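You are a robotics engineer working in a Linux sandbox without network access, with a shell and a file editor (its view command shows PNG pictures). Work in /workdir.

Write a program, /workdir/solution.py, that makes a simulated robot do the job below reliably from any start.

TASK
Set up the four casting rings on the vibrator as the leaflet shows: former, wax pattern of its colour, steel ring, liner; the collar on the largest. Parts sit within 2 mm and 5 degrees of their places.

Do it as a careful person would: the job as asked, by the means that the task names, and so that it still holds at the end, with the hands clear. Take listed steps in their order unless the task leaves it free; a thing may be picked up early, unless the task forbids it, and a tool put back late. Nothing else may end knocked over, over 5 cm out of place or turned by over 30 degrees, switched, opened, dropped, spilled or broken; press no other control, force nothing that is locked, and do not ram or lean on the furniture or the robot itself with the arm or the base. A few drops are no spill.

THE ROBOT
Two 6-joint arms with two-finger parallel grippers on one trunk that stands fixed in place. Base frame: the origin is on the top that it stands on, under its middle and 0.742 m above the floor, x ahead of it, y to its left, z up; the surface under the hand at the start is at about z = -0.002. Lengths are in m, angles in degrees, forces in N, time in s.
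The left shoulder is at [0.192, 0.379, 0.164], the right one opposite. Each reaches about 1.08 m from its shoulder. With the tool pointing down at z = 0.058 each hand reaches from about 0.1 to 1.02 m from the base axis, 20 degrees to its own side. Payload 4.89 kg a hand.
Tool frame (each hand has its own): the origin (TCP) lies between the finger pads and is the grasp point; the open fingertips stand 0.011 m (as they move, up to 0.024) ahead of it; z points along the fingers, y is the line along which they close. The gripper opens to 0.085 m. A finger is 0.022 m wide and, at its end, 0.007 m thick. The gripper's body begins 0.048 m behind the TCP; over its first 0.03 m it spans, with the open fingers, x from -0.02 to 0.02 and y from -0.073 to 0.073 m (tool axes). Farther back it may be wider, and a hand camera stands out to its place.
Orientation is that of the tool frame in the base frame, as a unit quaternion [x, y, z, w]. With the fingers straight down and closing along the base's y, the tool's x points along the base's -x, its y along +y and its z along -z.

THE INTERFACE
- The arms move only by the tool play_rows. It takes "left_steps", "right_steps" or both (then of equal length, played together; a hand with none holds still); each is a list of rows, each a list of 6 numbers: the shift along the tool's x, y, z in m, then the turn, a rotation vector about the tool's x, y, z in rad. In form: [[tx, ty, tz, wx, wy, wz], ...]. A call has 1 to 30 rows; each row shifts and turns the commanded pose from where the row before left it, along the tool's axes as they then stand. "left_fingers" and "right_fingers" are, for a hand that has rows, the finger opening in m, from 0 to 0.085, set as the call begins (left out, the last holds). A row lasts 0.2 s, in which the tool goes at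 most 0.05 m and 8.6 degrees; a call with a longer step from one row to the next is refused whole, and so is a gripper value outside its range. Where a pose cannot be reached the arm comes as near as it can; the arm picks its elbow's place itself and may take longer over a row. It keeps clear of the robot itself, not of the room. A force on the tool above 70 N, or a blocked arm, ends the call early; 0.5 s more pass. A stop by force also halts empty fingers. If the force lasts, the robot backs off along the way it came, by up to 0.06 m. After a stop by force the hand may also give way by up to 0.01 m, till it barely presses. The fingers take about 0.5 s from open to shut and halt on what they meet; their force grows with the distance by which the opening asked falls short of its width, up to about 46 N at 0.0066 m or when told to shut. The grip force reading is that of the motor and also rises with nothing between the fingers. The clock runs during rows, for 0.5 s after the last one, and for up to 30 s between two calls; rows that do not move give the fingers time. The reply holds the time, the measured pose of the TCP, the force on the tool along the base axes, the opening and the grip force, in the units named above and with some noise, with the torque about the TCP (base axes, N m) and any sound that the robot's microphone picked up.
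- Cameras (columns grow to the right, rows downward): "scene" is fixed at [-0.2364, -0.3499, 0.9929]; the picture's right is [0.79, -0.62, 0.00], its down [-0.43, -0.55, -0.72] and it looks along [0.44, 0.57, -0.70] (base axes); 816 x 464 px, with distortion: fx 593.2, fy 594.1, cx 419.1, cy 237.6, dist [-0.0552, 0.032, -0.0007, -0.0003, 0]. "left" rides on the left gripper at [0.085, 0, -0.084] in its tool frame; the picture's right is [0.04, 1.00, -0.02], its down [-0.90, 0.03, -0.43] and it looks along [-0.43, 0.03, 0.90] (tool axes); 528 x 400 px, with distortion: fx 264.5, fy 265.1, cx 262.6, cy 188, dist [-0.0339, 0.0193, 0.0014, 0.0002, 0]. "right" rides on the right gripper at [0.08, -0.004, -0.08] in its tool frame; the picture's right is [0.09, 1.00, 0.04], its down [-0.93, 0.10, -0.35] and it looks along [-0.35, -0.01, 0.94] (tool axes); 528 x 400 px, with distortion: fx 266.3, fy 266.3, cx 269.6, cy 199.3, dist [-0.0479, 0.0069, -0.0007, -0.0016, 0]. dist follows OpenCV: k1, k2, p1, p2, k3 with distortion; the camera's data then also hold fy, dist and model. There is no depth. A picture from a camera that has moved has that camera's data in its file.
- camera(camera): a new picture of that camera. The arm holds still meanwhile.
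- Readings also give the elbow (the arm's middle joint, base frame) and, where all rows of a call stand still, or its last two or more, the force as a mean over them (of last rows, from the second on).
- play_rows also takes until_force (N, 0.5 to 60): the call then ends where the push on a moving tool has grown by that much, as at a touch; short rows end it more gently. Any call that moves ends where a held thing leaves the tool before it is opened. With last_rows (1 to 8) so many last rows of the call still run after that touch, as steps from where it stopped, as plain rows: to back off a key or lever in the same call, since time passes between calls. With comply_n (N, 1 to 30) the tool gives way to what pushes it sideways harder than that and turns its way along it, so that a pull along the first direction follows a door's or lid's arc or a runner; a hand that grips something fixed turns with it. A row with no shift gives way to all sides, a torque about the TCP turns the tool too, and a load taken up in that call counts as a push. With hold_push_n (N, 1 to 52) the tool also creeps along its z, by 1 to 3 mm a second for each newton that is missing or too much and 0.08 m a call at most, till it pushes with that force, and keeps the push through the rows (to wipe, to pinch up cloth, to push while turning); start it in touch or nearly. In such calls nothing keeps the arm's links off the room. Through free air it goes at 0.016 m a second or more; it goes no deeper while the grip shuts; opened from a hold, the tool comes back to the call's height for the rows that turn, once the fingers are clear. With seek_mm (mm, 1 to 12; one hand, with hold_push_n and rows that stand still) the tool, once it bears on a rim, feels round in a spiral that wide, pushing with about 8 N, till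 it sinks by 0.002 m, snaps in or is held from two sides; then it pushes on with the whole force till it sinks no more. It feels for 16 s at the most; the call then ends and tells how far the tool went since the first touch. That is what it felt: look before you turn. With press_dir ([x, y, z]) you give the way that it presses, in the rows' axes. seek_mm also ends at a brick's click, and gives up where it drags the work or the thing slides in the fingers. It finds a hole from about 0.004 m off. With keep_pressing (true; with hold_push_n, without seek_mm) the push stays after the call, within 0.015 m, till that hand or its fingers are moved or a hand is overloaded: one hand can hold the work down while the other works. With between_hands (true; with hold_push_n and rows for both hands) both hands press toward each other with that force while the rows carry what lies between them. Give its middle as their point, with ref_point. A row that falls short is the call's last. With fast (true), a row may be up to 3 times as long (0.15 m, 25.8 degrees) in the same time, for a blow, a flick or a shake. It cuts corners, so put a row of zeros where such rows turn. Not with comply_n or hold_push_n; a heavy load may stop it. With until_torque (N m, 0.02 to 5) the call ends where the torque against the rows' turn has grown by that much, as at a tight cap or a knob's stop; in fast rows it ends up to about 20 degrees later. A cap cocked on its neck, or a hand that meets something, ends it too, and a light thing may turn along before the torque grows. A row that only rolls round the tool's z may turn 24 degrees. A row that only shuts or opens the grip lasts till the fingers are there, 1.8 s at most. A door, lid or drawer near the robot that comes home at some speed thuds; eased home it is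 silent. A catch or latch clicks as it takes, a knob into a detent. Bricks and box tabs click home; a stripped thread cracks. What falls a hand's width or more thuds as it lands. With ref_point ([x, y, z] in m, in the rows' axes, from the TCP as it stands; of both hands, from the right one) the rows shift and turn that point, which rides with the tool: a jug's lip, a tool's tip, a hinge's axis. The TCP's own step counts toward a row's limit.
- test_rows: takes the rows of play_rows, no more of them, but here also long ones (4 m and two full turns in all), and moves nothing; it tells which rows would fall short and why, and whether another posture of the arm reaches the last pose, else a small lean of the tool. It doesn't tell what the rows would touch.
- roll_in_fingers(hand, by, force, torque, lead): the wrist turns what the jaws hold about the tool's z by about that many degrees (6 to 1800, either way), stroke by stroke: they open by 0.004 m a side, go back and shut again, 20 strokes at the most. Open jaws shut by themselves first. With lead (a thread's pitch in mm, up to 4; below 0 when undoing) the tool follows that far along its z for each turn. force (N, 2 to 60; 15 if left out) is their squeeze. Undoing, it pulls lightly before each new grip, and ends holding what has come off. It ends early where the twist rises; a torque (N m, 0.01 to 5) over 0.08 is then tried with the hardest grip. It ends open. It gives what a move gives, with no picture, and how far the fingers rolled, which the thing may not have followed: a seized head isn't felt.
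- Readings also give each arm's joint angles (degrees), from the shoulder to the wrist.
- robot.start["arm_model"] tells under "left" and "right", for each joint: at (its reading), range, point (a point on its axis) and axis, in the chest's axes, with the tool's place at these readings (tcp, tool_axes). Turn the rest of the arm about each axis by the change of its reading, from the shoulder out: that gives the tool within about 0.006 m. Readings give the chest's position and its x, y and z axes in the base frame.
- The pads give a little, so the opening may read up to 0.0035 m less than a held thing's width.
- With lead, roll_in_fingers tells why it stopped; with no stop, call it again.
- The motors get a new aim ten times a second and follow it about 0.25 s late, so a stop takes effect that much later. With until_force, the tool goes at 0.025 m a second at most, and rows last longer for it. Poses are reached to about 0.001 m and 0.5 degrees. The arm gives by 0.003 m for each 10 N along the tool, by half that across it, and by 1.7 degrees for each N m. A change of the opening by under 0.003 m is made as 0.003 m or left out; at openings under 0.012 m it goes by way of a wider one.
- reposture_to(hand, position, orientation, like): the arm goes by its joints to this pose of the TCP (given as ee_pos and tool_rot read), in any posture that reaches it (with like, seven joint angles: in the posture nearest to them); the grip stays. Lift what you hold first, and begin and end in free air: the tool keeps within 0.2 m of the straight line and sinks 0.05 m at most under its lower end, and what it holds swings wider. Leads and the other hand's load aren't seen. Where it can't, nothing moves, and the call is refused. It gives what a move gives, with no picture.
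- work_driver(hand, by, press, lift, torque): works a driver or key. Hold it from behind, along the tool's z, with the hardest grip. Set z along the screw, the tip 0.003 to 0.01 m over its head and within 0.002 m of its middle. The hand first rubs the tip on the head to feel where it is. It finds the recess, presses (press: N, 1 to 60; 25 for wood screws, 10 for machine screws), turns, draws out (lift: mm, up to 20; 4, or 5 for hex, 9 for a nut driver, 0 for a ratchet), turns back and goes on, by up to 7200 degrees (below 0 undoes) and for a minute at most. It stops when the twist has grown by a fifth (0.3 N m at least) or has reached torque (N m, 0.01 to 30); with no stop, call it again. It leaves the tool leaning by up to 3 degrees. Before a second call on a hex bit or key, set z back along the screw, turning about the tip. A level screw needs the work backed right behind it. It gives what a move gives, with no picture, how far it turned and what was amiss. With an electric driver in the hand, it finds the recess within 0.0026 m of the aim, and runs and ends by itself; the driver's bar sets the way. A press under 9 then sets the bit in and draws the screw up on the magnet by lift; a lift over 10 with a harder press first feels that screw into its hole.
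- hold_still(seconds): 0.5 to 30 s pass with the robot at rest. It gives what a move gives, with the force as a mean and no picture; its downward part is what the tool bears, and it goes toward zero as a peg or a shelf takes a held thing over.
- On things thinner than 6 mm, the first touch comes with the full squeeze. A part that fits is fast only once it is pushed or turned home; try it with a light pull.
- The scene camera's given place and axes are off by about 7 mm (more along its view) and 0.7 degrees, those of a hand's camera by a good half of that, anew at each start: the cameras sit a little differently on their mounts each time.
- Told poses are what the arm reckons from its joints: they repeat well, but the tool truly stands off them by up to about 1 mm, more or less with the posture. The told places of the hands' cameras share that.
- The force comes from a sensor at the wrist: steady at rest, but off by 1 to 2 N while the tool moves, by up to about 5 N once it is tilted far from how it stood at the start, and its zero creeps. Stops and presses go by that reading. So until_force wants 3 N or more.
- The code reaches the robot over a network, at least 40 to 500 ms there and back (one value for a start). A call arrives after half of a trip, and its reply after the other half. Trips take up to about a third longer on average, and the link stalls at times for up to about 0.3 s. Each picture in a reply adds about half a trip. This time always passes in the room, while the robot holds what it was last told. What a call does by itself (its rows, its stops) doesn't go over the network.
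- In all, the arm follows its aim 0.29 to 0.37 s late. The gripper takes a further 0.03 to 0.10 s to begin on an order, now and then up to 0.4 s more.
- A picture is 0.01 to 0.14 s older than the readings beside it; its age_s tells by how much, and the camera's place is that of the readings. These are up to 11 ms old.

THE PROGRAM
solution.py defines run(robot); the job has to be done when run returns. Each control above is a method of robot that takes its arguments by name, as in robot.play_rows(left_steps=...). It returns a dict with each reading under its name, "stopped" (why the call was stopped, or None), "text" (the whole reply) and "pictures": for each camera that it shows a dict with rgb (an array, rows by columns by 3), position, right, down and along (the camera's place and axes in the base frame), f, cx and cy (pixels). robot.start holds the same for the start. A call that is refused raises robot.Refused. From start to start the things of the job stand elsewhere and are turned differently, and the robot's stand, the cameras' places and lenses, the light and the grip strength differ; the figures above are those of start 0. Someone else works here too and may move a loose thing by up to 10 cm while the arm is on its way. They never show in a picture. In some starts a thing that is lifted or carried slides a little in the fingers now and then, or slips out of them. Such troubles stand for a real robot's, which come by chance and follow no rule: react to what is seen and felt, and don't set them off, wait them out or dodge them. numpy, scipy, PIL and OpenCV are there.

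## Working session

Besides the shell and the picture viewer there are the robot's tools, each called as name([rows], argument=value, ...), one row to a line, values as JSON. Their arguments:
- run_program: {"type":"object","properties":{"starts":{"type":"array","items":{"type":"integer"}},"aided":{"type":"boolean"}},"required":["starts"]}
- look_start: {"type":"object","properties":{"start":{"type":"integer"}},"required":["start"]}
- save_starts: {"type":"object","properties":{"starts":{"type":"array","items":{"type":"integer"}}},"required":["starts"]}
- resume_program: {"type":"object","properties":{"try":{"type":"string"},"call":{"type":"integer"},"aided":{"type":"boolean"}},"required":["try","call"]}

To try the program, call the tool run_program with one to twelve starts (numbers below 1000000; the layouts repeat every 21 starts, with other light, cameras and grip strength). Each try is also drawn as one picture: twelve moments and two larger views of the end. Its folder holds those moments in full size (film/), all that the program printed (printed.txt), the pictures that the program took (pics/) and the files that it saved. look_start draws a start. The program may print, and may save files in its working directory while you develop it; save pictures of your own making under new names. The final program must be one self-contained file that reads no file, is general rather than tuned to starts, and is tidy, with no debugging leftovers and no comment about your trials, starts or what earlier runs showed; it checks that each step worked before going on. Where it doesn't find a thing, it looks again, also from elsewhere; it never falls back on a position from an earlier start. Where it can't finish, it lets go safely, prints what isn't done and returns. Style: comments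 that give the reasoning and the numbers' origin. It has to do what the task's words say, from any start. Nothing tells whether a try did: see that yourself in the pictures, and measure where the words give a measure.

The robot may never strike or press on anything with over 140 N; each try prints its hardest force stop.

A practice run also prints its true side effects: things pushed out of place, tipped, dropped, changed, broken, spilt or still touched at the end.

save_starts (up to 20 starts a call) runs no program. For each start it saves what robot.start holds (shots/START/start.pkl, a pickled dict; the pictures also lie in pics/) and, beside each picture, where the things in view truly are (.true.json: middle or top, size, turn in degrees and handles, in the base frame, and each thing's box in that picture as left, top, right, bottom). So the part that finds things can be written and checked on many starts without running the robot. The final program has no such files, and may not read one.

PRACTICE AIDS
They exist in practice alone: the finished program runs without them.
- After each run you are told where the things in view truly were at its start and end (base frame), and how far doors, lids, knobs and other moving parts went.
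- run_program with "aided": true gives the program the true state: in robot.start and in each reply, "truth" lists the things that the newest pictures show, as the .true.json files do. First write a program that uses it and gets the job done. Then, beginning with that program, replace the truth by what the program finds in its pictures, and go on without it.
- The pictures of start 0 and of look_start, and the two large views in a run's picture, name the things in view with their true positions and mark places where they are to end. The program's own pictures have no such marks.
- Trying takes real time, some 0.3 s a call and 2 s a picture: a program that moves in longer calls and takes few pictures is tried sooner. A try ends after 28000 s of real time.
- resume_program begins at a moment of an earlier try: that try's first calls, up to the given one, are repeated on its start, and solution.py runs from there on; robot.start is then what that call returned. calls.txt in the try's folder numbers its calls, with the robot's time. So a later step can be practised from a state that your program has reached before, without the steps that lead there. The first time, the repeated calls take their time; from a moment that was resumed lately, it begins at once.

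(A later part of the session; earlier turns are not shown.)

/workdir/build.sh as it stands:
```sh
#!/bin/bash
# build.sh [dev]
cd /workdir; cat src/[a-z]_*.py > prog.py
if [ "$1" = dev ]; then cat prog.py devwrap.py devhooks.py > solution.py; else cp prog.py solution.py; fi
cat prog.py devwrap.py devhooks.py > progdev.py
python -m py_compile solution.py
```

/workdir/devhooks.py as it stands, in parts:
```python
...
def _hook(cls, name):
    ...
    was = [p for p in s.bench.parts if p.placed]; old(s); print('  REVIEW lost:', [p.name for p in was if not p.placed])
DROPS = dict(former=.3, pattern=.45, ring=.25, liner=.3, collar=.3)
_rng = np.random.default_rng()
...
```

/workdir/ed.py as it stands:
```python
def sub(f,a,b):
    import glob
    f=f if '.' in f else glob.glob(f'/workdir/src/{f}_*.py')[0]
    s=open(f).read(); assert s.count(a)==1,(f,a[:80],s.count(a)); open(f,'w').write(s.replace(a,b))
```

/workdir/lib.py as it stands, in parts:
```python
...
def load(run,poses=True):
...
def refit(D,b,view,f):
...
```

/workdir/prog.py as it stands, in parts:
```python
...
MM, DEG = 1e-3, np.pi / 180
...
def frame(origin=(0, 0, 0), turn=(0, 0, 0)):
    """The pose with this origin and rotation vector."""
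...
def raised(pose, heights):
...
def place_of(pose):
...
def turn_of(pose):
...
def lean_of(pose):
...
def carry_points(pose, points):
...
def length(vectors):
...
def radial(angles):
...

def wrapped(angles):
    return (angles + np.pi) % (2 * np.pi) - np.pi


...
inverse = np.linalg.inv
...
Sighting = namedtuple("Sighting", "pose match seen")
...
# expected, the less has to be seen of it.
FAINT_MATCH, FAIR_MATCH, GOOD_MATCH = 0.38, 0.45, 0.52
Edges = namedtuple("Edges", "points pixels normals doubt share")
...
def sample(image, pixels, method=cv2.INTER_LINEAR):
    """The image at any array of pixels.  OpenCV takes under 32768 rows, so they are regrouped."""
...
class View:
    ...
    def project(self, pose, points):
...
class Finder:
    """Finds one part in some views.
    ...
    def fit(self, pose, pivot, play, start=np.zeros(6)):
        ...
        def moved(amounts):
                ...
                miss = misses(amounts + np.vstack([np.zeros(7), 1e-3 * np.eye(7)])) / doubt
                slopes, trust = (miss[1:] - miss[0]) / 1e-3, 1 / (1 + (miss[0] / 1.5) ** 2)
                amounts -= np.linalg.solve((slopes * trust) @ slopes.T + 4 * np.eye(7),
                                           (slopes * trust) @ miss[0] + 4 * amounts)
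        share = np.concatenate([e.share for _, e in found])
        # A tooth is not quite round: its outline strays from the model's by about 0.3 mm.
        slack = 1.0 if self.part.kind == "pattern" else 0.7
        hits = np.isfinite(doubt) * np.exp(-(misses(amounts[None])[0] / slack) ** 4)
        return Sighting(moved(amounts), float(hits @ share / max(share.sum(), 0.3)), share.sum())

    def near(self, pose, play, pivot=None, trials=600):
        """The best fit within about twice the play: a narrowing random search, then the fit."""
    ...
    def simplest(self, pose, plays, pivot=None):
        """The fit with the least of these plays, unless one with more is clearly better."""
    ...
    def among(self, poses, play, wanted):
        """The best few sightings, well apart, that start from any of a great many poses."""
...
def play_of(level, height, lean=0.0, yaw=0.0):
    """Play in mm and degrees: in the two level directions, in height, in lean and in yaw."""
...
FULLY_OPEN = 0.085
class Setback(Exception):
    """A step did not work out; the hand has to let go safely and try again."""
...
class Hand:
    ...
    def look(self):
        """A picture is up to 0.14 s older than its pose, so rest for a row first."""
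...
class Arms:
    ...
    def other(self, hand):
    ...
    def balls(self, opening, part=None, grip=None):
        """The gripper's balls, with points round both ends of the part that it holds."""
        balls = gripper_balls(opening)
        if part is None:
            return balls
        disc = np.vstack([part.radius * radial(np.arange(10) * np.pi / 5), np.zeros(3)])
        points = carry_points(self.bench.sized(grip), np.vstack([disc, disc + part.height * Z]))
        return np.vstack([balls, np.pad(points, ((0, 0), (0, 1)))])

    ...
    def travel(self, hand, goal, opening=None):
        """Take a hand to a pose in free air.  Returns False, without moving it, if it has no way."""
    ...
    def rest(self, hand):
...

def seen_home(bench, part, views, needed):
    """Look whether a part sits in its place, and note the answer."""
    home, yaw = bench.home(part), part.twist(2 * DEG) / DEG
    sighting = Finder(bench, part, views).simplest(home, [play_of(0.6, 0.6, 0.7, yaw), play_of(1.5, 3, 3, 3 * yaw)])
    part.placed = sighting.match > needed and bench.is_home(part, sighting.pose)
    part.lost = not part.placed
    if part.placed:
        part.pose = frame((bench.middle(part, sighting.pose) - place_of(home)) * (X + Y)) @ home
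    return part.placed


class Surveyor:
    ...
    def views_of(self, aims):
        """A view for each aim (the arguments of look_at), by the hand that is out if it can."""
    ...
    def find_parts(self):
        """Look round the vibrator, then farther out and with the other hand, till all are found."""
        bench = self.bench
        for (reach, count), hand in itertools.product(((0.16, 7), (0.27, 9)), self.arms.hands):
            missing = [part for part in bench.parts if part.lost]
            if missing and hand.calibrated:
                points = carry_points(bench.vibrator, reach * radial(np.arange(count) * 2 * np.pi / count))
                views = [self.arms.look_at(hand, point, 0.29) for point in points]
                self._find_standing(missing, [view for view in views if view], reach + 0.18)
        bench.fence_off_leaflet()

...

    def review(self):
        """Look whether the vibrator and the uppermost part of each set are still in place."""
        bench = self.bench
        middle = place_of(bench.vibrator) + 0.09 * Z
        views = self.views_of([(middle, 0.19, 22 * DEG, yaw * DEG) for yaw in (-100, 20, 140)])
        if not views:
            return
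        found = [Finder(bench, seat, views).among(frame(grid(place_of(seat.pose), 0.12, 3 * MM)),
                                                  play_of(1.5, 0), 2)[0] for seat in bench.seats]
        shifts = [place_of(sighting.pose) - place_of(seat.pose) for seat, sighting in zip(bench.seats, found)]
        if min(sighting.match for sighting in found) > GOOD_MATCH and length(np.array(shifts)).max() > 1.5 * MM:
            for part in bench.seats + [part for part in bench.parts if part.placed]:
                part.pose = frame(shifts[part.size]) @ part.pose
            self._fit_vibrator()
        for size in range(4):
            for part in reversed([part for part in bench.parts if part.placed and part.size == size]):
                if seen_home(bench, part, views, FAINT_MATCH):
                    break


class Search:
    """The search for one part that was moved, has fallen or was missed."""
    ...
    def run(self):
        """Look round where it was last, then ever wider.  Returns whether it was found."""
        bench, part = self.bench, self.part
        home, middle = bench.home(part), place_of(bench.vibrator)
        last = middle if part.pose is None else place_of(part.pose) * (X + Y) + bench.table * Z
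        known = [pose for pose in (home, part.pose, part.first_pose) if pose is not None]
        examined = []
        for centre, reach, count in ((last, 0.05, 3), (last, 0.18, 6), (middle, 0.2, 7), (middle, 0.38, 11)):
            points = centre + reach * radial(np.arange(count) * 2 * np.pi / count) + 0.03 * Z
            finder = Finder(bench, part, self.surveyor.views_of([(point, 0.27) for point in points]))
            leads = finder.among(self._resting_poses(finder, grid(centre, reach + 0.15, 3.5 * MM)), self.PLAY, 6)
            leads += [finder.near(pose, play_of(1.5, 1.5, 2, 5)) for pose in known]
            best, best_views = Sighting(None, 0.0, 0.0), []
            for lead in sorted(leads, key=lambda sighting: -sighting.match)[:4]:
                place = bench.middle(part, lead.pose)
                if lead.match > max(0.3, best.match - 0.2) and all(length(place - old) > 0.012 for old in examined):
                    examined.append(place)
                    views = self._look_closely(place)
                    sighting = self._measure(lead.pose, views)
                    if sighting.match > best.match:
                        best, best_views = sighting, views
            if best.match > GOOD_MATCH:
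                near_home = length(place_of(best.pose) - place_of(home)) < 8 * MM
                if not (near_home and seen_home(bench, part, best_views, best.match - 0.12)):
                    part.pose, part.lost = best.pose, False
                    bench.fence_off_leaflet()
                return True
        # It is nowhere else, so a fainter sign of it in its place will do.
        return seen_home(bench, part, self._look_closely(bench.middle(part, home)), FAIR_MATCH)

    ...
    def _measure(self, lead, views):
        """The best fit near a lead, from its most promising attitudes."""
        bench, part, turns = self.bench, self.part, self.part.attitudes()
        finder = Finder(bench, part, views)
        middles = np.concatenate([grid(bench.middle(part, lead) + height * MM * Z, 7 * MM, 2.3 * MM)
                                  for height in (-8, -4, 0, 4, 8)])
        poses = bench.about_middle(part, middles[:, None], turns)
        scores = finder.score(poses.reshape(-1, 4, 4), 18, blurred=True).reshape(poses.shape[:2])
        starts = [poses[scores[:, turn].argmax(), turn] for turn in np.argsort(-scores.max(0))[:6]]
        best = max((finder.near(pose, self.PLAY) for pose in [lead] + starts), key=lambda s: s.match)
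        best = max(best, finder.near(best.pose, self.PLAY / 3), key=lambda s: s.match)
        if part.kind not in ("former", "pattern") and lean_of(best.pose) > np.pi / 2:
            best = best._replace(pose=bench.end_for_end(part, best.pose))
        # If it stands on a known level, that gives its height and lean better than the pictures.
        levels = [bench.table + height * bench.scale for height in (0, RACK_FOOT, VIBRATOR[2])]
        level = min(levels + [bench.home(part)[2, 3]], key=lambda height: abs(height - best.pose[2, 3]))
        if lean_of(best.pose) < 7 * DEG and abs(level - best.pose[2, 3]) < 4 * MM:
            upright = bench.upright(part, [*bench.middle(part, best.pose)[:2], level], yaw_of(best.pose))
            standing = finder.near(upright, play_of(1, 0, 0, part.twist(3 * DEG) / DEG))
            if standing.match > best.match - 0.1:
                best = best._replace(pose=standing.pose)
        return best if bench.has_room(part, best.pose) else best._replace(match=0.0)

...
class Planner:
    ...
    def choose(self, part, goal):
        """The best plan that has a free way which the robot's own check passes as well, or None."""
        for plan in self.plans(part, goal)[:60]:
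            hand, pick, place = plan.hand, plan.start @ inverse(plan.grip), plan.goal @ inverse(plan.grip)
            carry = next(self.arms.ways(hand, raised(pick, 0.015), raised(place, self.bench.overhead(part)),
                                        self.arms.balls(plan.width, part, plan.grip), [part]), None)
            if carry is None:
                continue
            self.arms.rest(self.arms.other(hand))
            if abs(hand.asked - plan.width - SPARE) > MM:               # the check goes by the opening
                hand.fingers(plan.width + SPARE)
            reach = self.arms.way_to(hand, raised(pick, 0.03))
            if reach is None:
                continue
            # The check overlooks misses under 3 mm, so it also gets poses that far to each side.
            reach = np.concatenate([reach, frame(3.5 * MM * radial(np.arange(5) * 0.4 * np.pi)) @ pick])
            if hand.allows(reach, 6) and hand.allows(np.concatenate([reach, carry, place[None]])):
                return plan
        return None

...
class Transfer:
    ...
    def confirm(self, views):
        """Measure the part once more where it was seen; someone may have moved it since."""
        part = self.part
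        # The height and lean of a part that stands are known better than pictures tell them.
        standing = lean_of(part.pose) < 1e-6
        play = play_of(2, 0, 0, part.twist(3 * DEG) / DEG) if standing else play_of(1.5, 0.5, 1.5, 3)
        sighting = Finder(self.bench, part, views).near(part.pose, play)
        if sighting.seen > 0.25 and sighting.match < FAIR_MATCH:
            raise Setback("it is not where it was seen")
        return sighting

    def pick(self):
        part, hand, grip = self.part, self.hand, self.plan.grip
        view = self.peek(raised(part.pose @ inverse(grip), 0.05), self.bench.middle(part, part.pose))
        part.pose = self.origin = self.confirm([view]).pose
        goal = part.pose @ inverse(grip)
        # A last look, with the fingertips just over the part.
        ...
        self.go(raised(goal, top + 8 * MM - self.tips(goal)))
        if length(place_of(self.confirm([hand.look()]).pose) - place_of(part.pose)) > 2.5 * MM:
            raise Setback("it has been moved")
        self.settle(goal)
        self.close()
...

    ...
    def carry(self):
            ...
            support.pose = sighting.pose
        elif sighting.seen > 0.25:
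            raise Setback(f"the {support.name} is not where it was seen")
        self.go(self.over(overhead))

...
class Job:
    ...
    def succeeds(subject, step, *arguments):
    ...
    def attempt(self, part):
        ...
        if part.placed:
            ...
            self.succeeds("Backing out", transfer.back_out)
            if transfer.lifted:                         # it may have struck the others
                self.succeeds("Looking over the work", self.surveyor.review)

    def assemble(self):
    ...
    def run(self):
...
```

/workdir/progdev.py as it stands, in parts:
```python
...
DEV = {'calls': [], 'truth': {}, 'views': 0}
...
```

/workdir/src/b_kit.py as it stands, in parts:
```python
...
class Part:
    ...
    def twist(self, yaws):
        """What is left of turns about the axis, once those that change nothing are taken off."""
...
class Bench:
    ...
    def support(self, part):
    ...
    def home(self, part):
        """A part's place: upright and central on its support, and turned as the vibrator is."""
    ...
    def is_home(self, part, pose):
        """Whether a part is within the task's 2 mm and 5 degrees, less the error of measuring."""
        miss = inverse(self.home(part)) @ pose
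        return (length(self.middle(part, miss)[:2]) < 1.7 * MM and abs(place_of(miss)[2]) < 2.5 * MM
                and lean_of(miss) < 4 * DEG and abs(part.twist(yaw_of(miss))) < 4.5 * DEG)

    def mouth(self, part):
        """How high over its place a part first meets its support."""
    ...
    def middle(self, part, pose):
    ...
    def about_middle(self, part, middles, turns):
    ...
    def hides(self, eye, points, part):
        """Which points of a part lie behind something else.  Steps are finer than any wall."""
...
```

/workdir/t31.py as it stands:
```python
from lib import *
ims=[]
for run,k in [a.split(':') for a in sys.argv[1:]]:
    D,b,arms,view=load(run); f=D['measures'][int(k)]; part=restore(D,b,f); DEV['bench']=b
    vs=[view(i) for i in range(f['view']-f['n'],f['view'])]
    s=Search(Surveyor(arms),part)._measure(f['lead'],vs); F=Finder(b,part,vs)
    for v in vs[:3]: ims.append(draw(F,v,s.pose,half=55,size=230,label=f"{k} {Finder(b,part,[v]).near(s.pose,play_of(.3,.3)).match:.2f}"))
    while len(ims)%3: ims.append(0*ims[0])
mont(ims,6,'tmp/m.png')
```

```bash
cd /workdir && export OMP_NUM_THREADS=1 && python - <<'E'
from ed import sub
# liner: pale bore
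sub('c','''        return Sighting(moved(amounts), float(hits @ share / max(share.sum(), 0.3)), share.sum())
''','''        if self.part.kind == "liner" and self._mirrors_colour(moved(amounts), views):
            hits *= 0
        return Sighting(moved(amounts), float(hits @ share / max(share.sum(), 0.3)), share.sum())

    def _mirrors_colour(self, pose, views):
        """An empty ring's inner edge looks like a liner's rim.  But its bore mirrors the former,
        with a saturation of 0.3 to 0.9, where a liner's stays under 0.2."""
        bore = (self.part.radius - self.part.wall) * radial(np.arange(24) * 15 * DEG) + (self.part.height - 7 * MM) * Z
        bore, depths = carry_points(pose @ self.shape, bore), []
        for view in views:
            pixels = view.project(np.eye(4), bore)
            shown = (sample(view.free, pixels) > 0.99) & ~self.bench.hides(place_of(view.pose), bore, self.part)
            depths.extend(sample(view.hsv, pixels)[shown, 1])
        return len(depths) > 0 and np.median(depths) > 0.26
''')
sub('b','''        miss = inverse(self.home(part)) @ pose
        return (length(self.middle(part, miss)[:2]) < 1.7 * MM and abs(place_of(miss)[2]) < 2.5 * MM
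''','''        miss = inverse(self.home(part)) @ pose
        # A liner's rim is easily confused with the edge of its ring, 3 mm higher.
        highest = (5 if part.kind == "liner" else 2.5) * MM
        return (length(self.middle(part, miss)[:2]) < 1.7 * MM and -2.5 * MM < place_of(miss)[2] < highest
''')
sub('h','''        # The height and lean of a part that stands are known better than pictures tell them.
        standing = lean_of(part.pose) < 1e-6
        play = play_of(2, 0, 0, part.twist(3 * DEG) / DEG) if standing else play_of(1.5, 0.5, 1.5, 3)
        sighting = Finder(self.bench, part, views).near(part.pose, play)
        if sighting.seen > 0.25 and sighting.match < FAIR_MATCH:
            raise Setback("it is not where it was seen")
        return sighting
''','''        pose = seen_again(self.bench, part, views)
        if pose is None:
            raise Setback("it is not where it was seen")
        return pose
''')
sub('h','''        part = self.part
        pose = seen_again(self.bench, part, views)''','''        pose = seen_again(self.bench, self.part, views)''')
sub('h','self.confirm([view]).pose','self.confirm([view])')
sub('h','self.confirm([hand.look()]).pose','self.confirm([hand.look()])')
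sub('h','''        elif sighting.seen > 0.25:
''','''        elif sighting.seen > 0.25 and sighting.match < TRACE_MATCH:
''')
sub('c','FAINT_MATCH, FAIR_MATCH, GOOD_MATCH = 0.38, 0.45, 0.52','TRACE_MATCH, FAINT_MATCH, FAIR_MATCH, GOOD_MATCH = 0.27, 0.38, 0.45, 0.52')
sub('f','lead.match > max(0.3, best.match - 0.2)','lead.match > max(TRACE_MATCH, best.match - 0.2)')
sub('f','''def seen_home(bench, part, views, needed):''','''def seen_again(bench, part, views):
    """A loose part's pose, measured anew where it was last seen; None if it is gone from there."""
    # The height and lean of a part that stands are known better than pictures tell them.  One
    # that lies shows less of its rims.
    play, needed = ((play_of(2, 0, 0, part.twist(3 * DEG) / DEG), FAIR_MATCH) if lean_of(part.pose) < 1e-6
                    else (play_of(1, 0.5, 1.5, 3), TRACE_MATCH))
    sighting = Finder(bench, part, views).near(part.pose, play)
    if sighting.match >= FAIR_MATCH:
        return sighting.pose
    return part.pose if sighting.match >= needed or sighting.seen < 0.25 else None


def seen_home(bench, part, views, needed):''')
sub('f','''    def review(self):''','''    def check_loose_parts(self):
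        """Look whether the loose parts are still where they were, and find any that is not."""
        views = self.views_of([(point, 0.29) for point in circle(place_of(self.bench.vibrator), 0.16, 7)])
        for part in self.bench.parts:
            if not (part.lost or part.placed) and seen_again(self.bench, part, views) is None:
                part.lost = True
                Search(self, part).run()

    def review(self):''')
sub('f','''                points = carry_points(bench.vibrator, reach * radial(np.arange(count) * 2 * np.pi / count))
''','''                points = circle(place_of(bench.vibrator), reach, count)
''')
sub('f','''            points = centre + reach * radial(np.arange(count) * 2 * np.pi / count) + 0.03 * Z
''','''            points = circle(centre + 0.03 * Z, reach, count)
''')
sub('a','''def wrapped(angles):''','''def circle(middle, radius, count):
    return middle + radius * radial(np.arange(count) * 2 * np.pi / count)


def wrapped(angles):''')
sub('c','''(self.part.radius - self.part.wall) * radial(np.arange(24) * 15 * DEG) + (self.part.height - 7 * MM) * Z''','''circle((self.part.height - 7 * MM) * Z, self.part.radius - self.part.wall, 24)''')
sub('e','''part.radius * radial(np.arange(10) * np.pi / 5)''','''circle(0, part.radius, 10)''')
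sub('g','''frame(3.5 * MM * radial(np.arange(5) * 0.4 * np.pi))''','''frame(circle(0, 3.5 * MM, 5))''')
sub('f','''        best = max((finder.near(pose, self.PLAY) for pose in [lead] + starts), key=lambda s: s.match)
''','''        # A former's two faces look much alike; in doubt, it has kept the attitude that it had.
        kept = lead if part.pose is None else bench.about_middle(part, bench.middle(part, lead),
                                                                 frame(turn=turn_of(part.pose)))
        best = max((finder.near(pose, self.PLAY) for pose in [lead, kept] + starts),
                   key=lambda s: s.match + 0.05 * (lean_of(inverse(kept) @ s.pose) < 20 * DEG))
''')
sub('i','''            if transfer.lifted:                         # it may have struck the others
                self.succeeds("Looking over the work", self.surveyor.review)
''','''            # A part that fell may have struck the work; an empty hand may have met a moved part.
            self.succeeds("Looking round", self.surveyor.review if transfer.lifted
                          else self.surveyor.check_loose_parts)
''')
sub('devhooks.py',"DROPS = dict(former=.3, pattern=.45, ring=.25, liner=.3, collar=.3)","DROPS = {}")
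sub('devhooks.py',"DROPS = {}","""@_hook(Surveyor, 'check_loose_parts')
def _(old, s):
    DEV['quiet'] = True; print('  LOOSE')
    try: old(s)
    finally: DEV['quiet'] = False
DROPS = {}""")
E
bash build.sh dev; python t31.py 018_start18:1 018_start18:2 018_start18:15 018_start18:11 018_start9:7 018_start9:10 018_start9:9; grep -B4 "does not sit right" runs/018_start*/out.txt | grep -E "see|sit" | cut -c6-150
```

```text
  measure#0 v-1 m 0.64 [474. 384.   7.] lean 178
  measure#1 v-1 m 0.64 [474. 384.   7.] lean 178
  measure#2 v-1 m 0.66 [280. 183.  17.] lean 90
  measure#3 v-1 m 0.58 [452. 177.  11.] lean 90
  measure#4 v-1 m 0.22 [331. 402.  93.] lean 84
  measure#5 v-1 m 0.60 [335. 396.  83.] lean 0
  measure#6 v-1 m 0.93 [408. 332.  89.] lean 33
018_start17/out.txt-  see  v159 ring m 0.86 [-0.4  0.2  0. ][0. 0. 0.] T[ 0.  -0.6  0.7] tilt 0 yaw 23.0
018_start17/out.txt-  see  v161 liner m 0.15 [-0.   0.1  0.2][0.1 0.  0. ] T[0.1 0.3 0.6] tilt 0 yaw -26.0
018_start17/out.txt-  see  v161 liner m 0.51 [-1.   0.4  7.5][5.6 5.1 0. ] T[-0.7  2.  -6.8] tilt 0 yaw -26.0
018_start17/out.txt:The mini white liner: it does not sit right.
018_start7/out.txt-  see  v156 ring m 0.88 [0.  0.3 0. ][0. 0. 0.] T[-0.5  0.2  0.5] tilt 0 yaw 1.0
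018_start7/out.txt-  see  v158 liner m 0.51 [-0.4 -0.5  0.6][ 0.3 -0.   0. ] T[-0.  -0.2 -0.1] tilt 0 yaw 12.0
018_start7/out.txt-  see  v158 liner m 0.76 [ 0.4 -3.3  3.7][-4.5 -0.8 -0. ] T[-0.6  0.9 -3.1] tilt 0 yaw 12.0
018_start7/out.txt:The mini white liner: it does not sit right.
018_start7/out.txt-  see  v215 ring m 0.91 [ 0.5 -0.1  0. ][0. 0. 0.] T[-0.1 -0.3  0.5] tilt 0 yaw -8.0
018_start7/out.txt-  see  v217 liner m 0.34 [-1.1  0.1  0.1][-0.2 -0.2  0. ] T[ 1.1 -0.4  0.4] tilt 0 yaw 263.0
018_start7/out.txt-  see  v217 liner m 0.48 [-3.6  0.9  4.4][-0.7  2.9  0. ] T[ 2.3 -1.5 -3.9] tilt 0 yaw 263.0
018_start7/out.txt:The small white liner: it does not sit right.
```

```bash
cd /workdir && export OMP_NUM_THREADS=1 && python - <<'E'
from ed import sub
sub('b','''        # A liner's rim is easily confused with the edge of its ring, 3 mm higher.
        highest = (5 if part.kind == "liner" else 2.5) * MM
        return (length(self.middle(part, miss)[:2]) < 1.7 * MM and -2.5 * MM < place_of(miss)[2] < highest
''','''        return (length(self.middle(part, miss)[:2]) < 1.7 * MM and abs(place_of(miss)[2]) < 2.5 * MM
''')
sub('c','self._mirrors_colour(moved(amounts), views):','self.mirrors_colour(moved(amounts)):')
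sub('c','def _mirrors_colour(self, pose, views):','def mirrors_colour(self, pose):')
sub('c','''        for view in views:
            pixels = view.project(np.eye(4), bore)''','''        for view in self.views:
            pixels = view.project(np.eye(4), bore)''')
sub('f','''    home, yaw = bench.home(part), part.twist(2 * DEG) / DEG
    sighting = Finder(bench, part, views).simplest(home, [play_of(0.6, 0.6, 0.7, yaw), play_of(1.5, 3, 3, 3 * yaw)])
    part.placed = sighting.match > needed and bench.is_home(part, sighting.pose)
    part.lost = not part.placed
    if part.placed:
        part.pose = frame((bench.middle(part, sighting.pose) - place_of(home)) * (X + Y)) @ home
    return part.placed
''','''    finder, home, yaw = Finder(bench, part, views), bench.home(part), part.twist(2 * DEG) / DEG
    if part.kind == "liner":
        # Its rim hardly shows inside the ring.  So the ring has to be there with a pale bore, and
        # no liner may be seen to stand out of it.
        ring = Finder(bench, bench.support(part), views).near(home, play_of(0.6, 0))
        proud = finder.among(raised(ring.pose, np.arange(7, 55) * MM), play_of(0.3, 0.5), 1)[0]
        pose = ring.pose
        part.placed = ring.match > needed and proud.match < GOOD_MATCH and not finder.mirrors_colour(pose)
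    else:
        pose, match, _ = finder.simplest(home, [play_of(0.6, 0.6, 0.7, yaw), play_of(1.5, 3, 3, 3 * yaw)])
        part.placed = match > needed and bench.is_home(part, pose)
    part.lost = not part.placed
    if part.placed:
        part.pose = frame((bench.middle(part, pose) - place_of(home)) * (X + Y)) @ home
    return part.placed
''')
E
bash build.sh dev; cat > t35.py <<'E'
from lib import *
for run in sys.argv[1:]:
    D,b,arms,view=load(run); done=set(); out=[]
    for f in D.get('fits',[]):
        if (f['view'],f['part']) in done or f['pivot'] is not None or 'liner' not in f['part'] or f['n']<2: continue
        done.add((f['view'],f['part'])); F=refit(D,b,view,f); p=F.part; home=b.home(p)
        ring=Finder(b,b.support(p),F.views).near(home,play_of(.6,0))
        proud=F.among(raised(ring.pose,np.arange(7,55)*MM),play_of(.3,.5),1)[0]
        out.append(f"{ring.match:.2f}/{proud.match:.2f}@{(proud.pose[2,3]-home[2,3])*1000:.0f}{'M' if F.mirrors_colour(ring.pose) else ''}")
    print(run,' '.join(out))
E
(python t35.py 017_start{11,12,14,15,16} 018_start7 > tmp/a.txt & python t35.py 018_start{9,16,17,18,19,20} >tmp/b.txt; wait); cat tmp/a.txt tmp/b.txt
```

```text
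017_start11 0.47/0.68@5 0.47/0.22@6 0.00/0.00@7 0.51/0.57@5
017_start12 0.62/0.29@6 0.63/0.56@5 0.53/0.51@6 0.48/0.33@6
017_start14 0.32/0.35@6 0.54/0.43@6 0.38/0.30@6 0.42/0.42@5
017_start15 
017_start16 
018_start7 0.54/0.70@6 0.61/0.41@6 0.56/0.30@6 0.55/0.43@4 0.54/0.51@5 0.54/0.55@5 0.60/0.33@5 0.63/0.40@5 0.75/0.38@5 0.63/0.35@6 0.51/0.42@5 0.68/0.38@5 0.57/0.36@5
018_start9 0.37/0.38@5 0.60/0.50@6 0.87/0.46@12 0.63/0.55@4 0.59/0.50@4 0.68/0.60@4 0.73/0.46@6 0.74/0.57@3 0.76/0.44@6 0.65/0.51@6 0.73/0.41@6
018_start16 0.69/0.39@8 0.60/0.50@6 0.50/0.56@5 0.57/0.39@6 0.69/0.41@6 0.60/0.38@5 0.65/0.42@4 0.44/0.42@6 0.59/0.53@4
018_start17 0.76/0.19@23 0.53/0.35@8 0.37/0.62@5 0.42/0.37@5 0.65/0.38@5 0.67/0.34@4 0.36/0.43@4 0.56/0.34@5 0.56/0.32@5
018_start18 0.39/0.36@6 0.46/0.37@6 0.46/0.64@6 0.47/0.41@5 0.53/0.52@6 0.44/0.42@5 0.53/0.51@6
018_start19 0.48/0.42@6 0.54/0.52@4 0.59/0.43@5 0.49/0.51@4 0.53/0.53@4 0.68/0.73@6 0.67/0.36@6 0.43/0.43@5 0.63/0.49@4 0.58/0.50@4
018_start20 0.50/0.33@6 0.56/0.44@7 0.56/0.59@5 0.62/0.44@4 0.57/0.41@7 0.51/0.50@5 0.58/0.35@6 0.52/0.53@4 0.50/0.39@7
```

```bash
cd /workdir && export OMP_NUM_THREADS=1 && python - <<'E'
from ed import sub
sub('f','''        ring = Finder(bench, bench.support(part), views).near(home, play_of(0.6, 0))
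        proud = finder.among(raised(ring.pose, np.arange(7, 55) * MM), play_of(0.3, 0.5), 1)[0]
        pose = ring.pose
        part.placed = ring.match > needed and proud.match < GOOD_MATCH and not finder.mirrors_colour(pose)
''','''        pose, match, _ = Finder(bench, bench.support(part), views).near(home, play_of(0.4, 0))
        higher = finder.among(raised(pose, np.arange(10, 55) * MM), play_of(0.3, 0.5), 1)[0]
        stands_out = higher.match > GOOD_MATCH and higher.pose[2, 3] > home[2, 3] + 8.5 * MM
        part.placed = match > TRACE_MATCH and not (stands_out or finder.mirrors_colour(pose))
''')
sub('e','''            self.rest(self.other(hand))
            if self.travel(hand, pose, None if hand.held else FULLY_OPEN):
                return hand.look()
''','''            self.rest(self.other(hand))
            try:
                if self.travel(hand, pose, FULLY_OPEN):
                    return hand.look()
            except Stopped:                             # other views will have to do
                break
''')
E
bash build.sh dev; python - <<'E'
from lib import *
D,b,arms,view=load('018_start19'); DEV['bench']=b
done=set()
for f in D['fits']:
    if (f['view'],f['part']) in done or f['pivot'] is not None or 'liner' not in f['part'] or f['n']<2: continue
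    done.add((f['view'],f['part'])); F=refit(D,b,view,f); print(seen_home(b,F.part,F.views,FAINT_MATCH),end=' ')
E
```

```text
True True True True True True True True True True 
```

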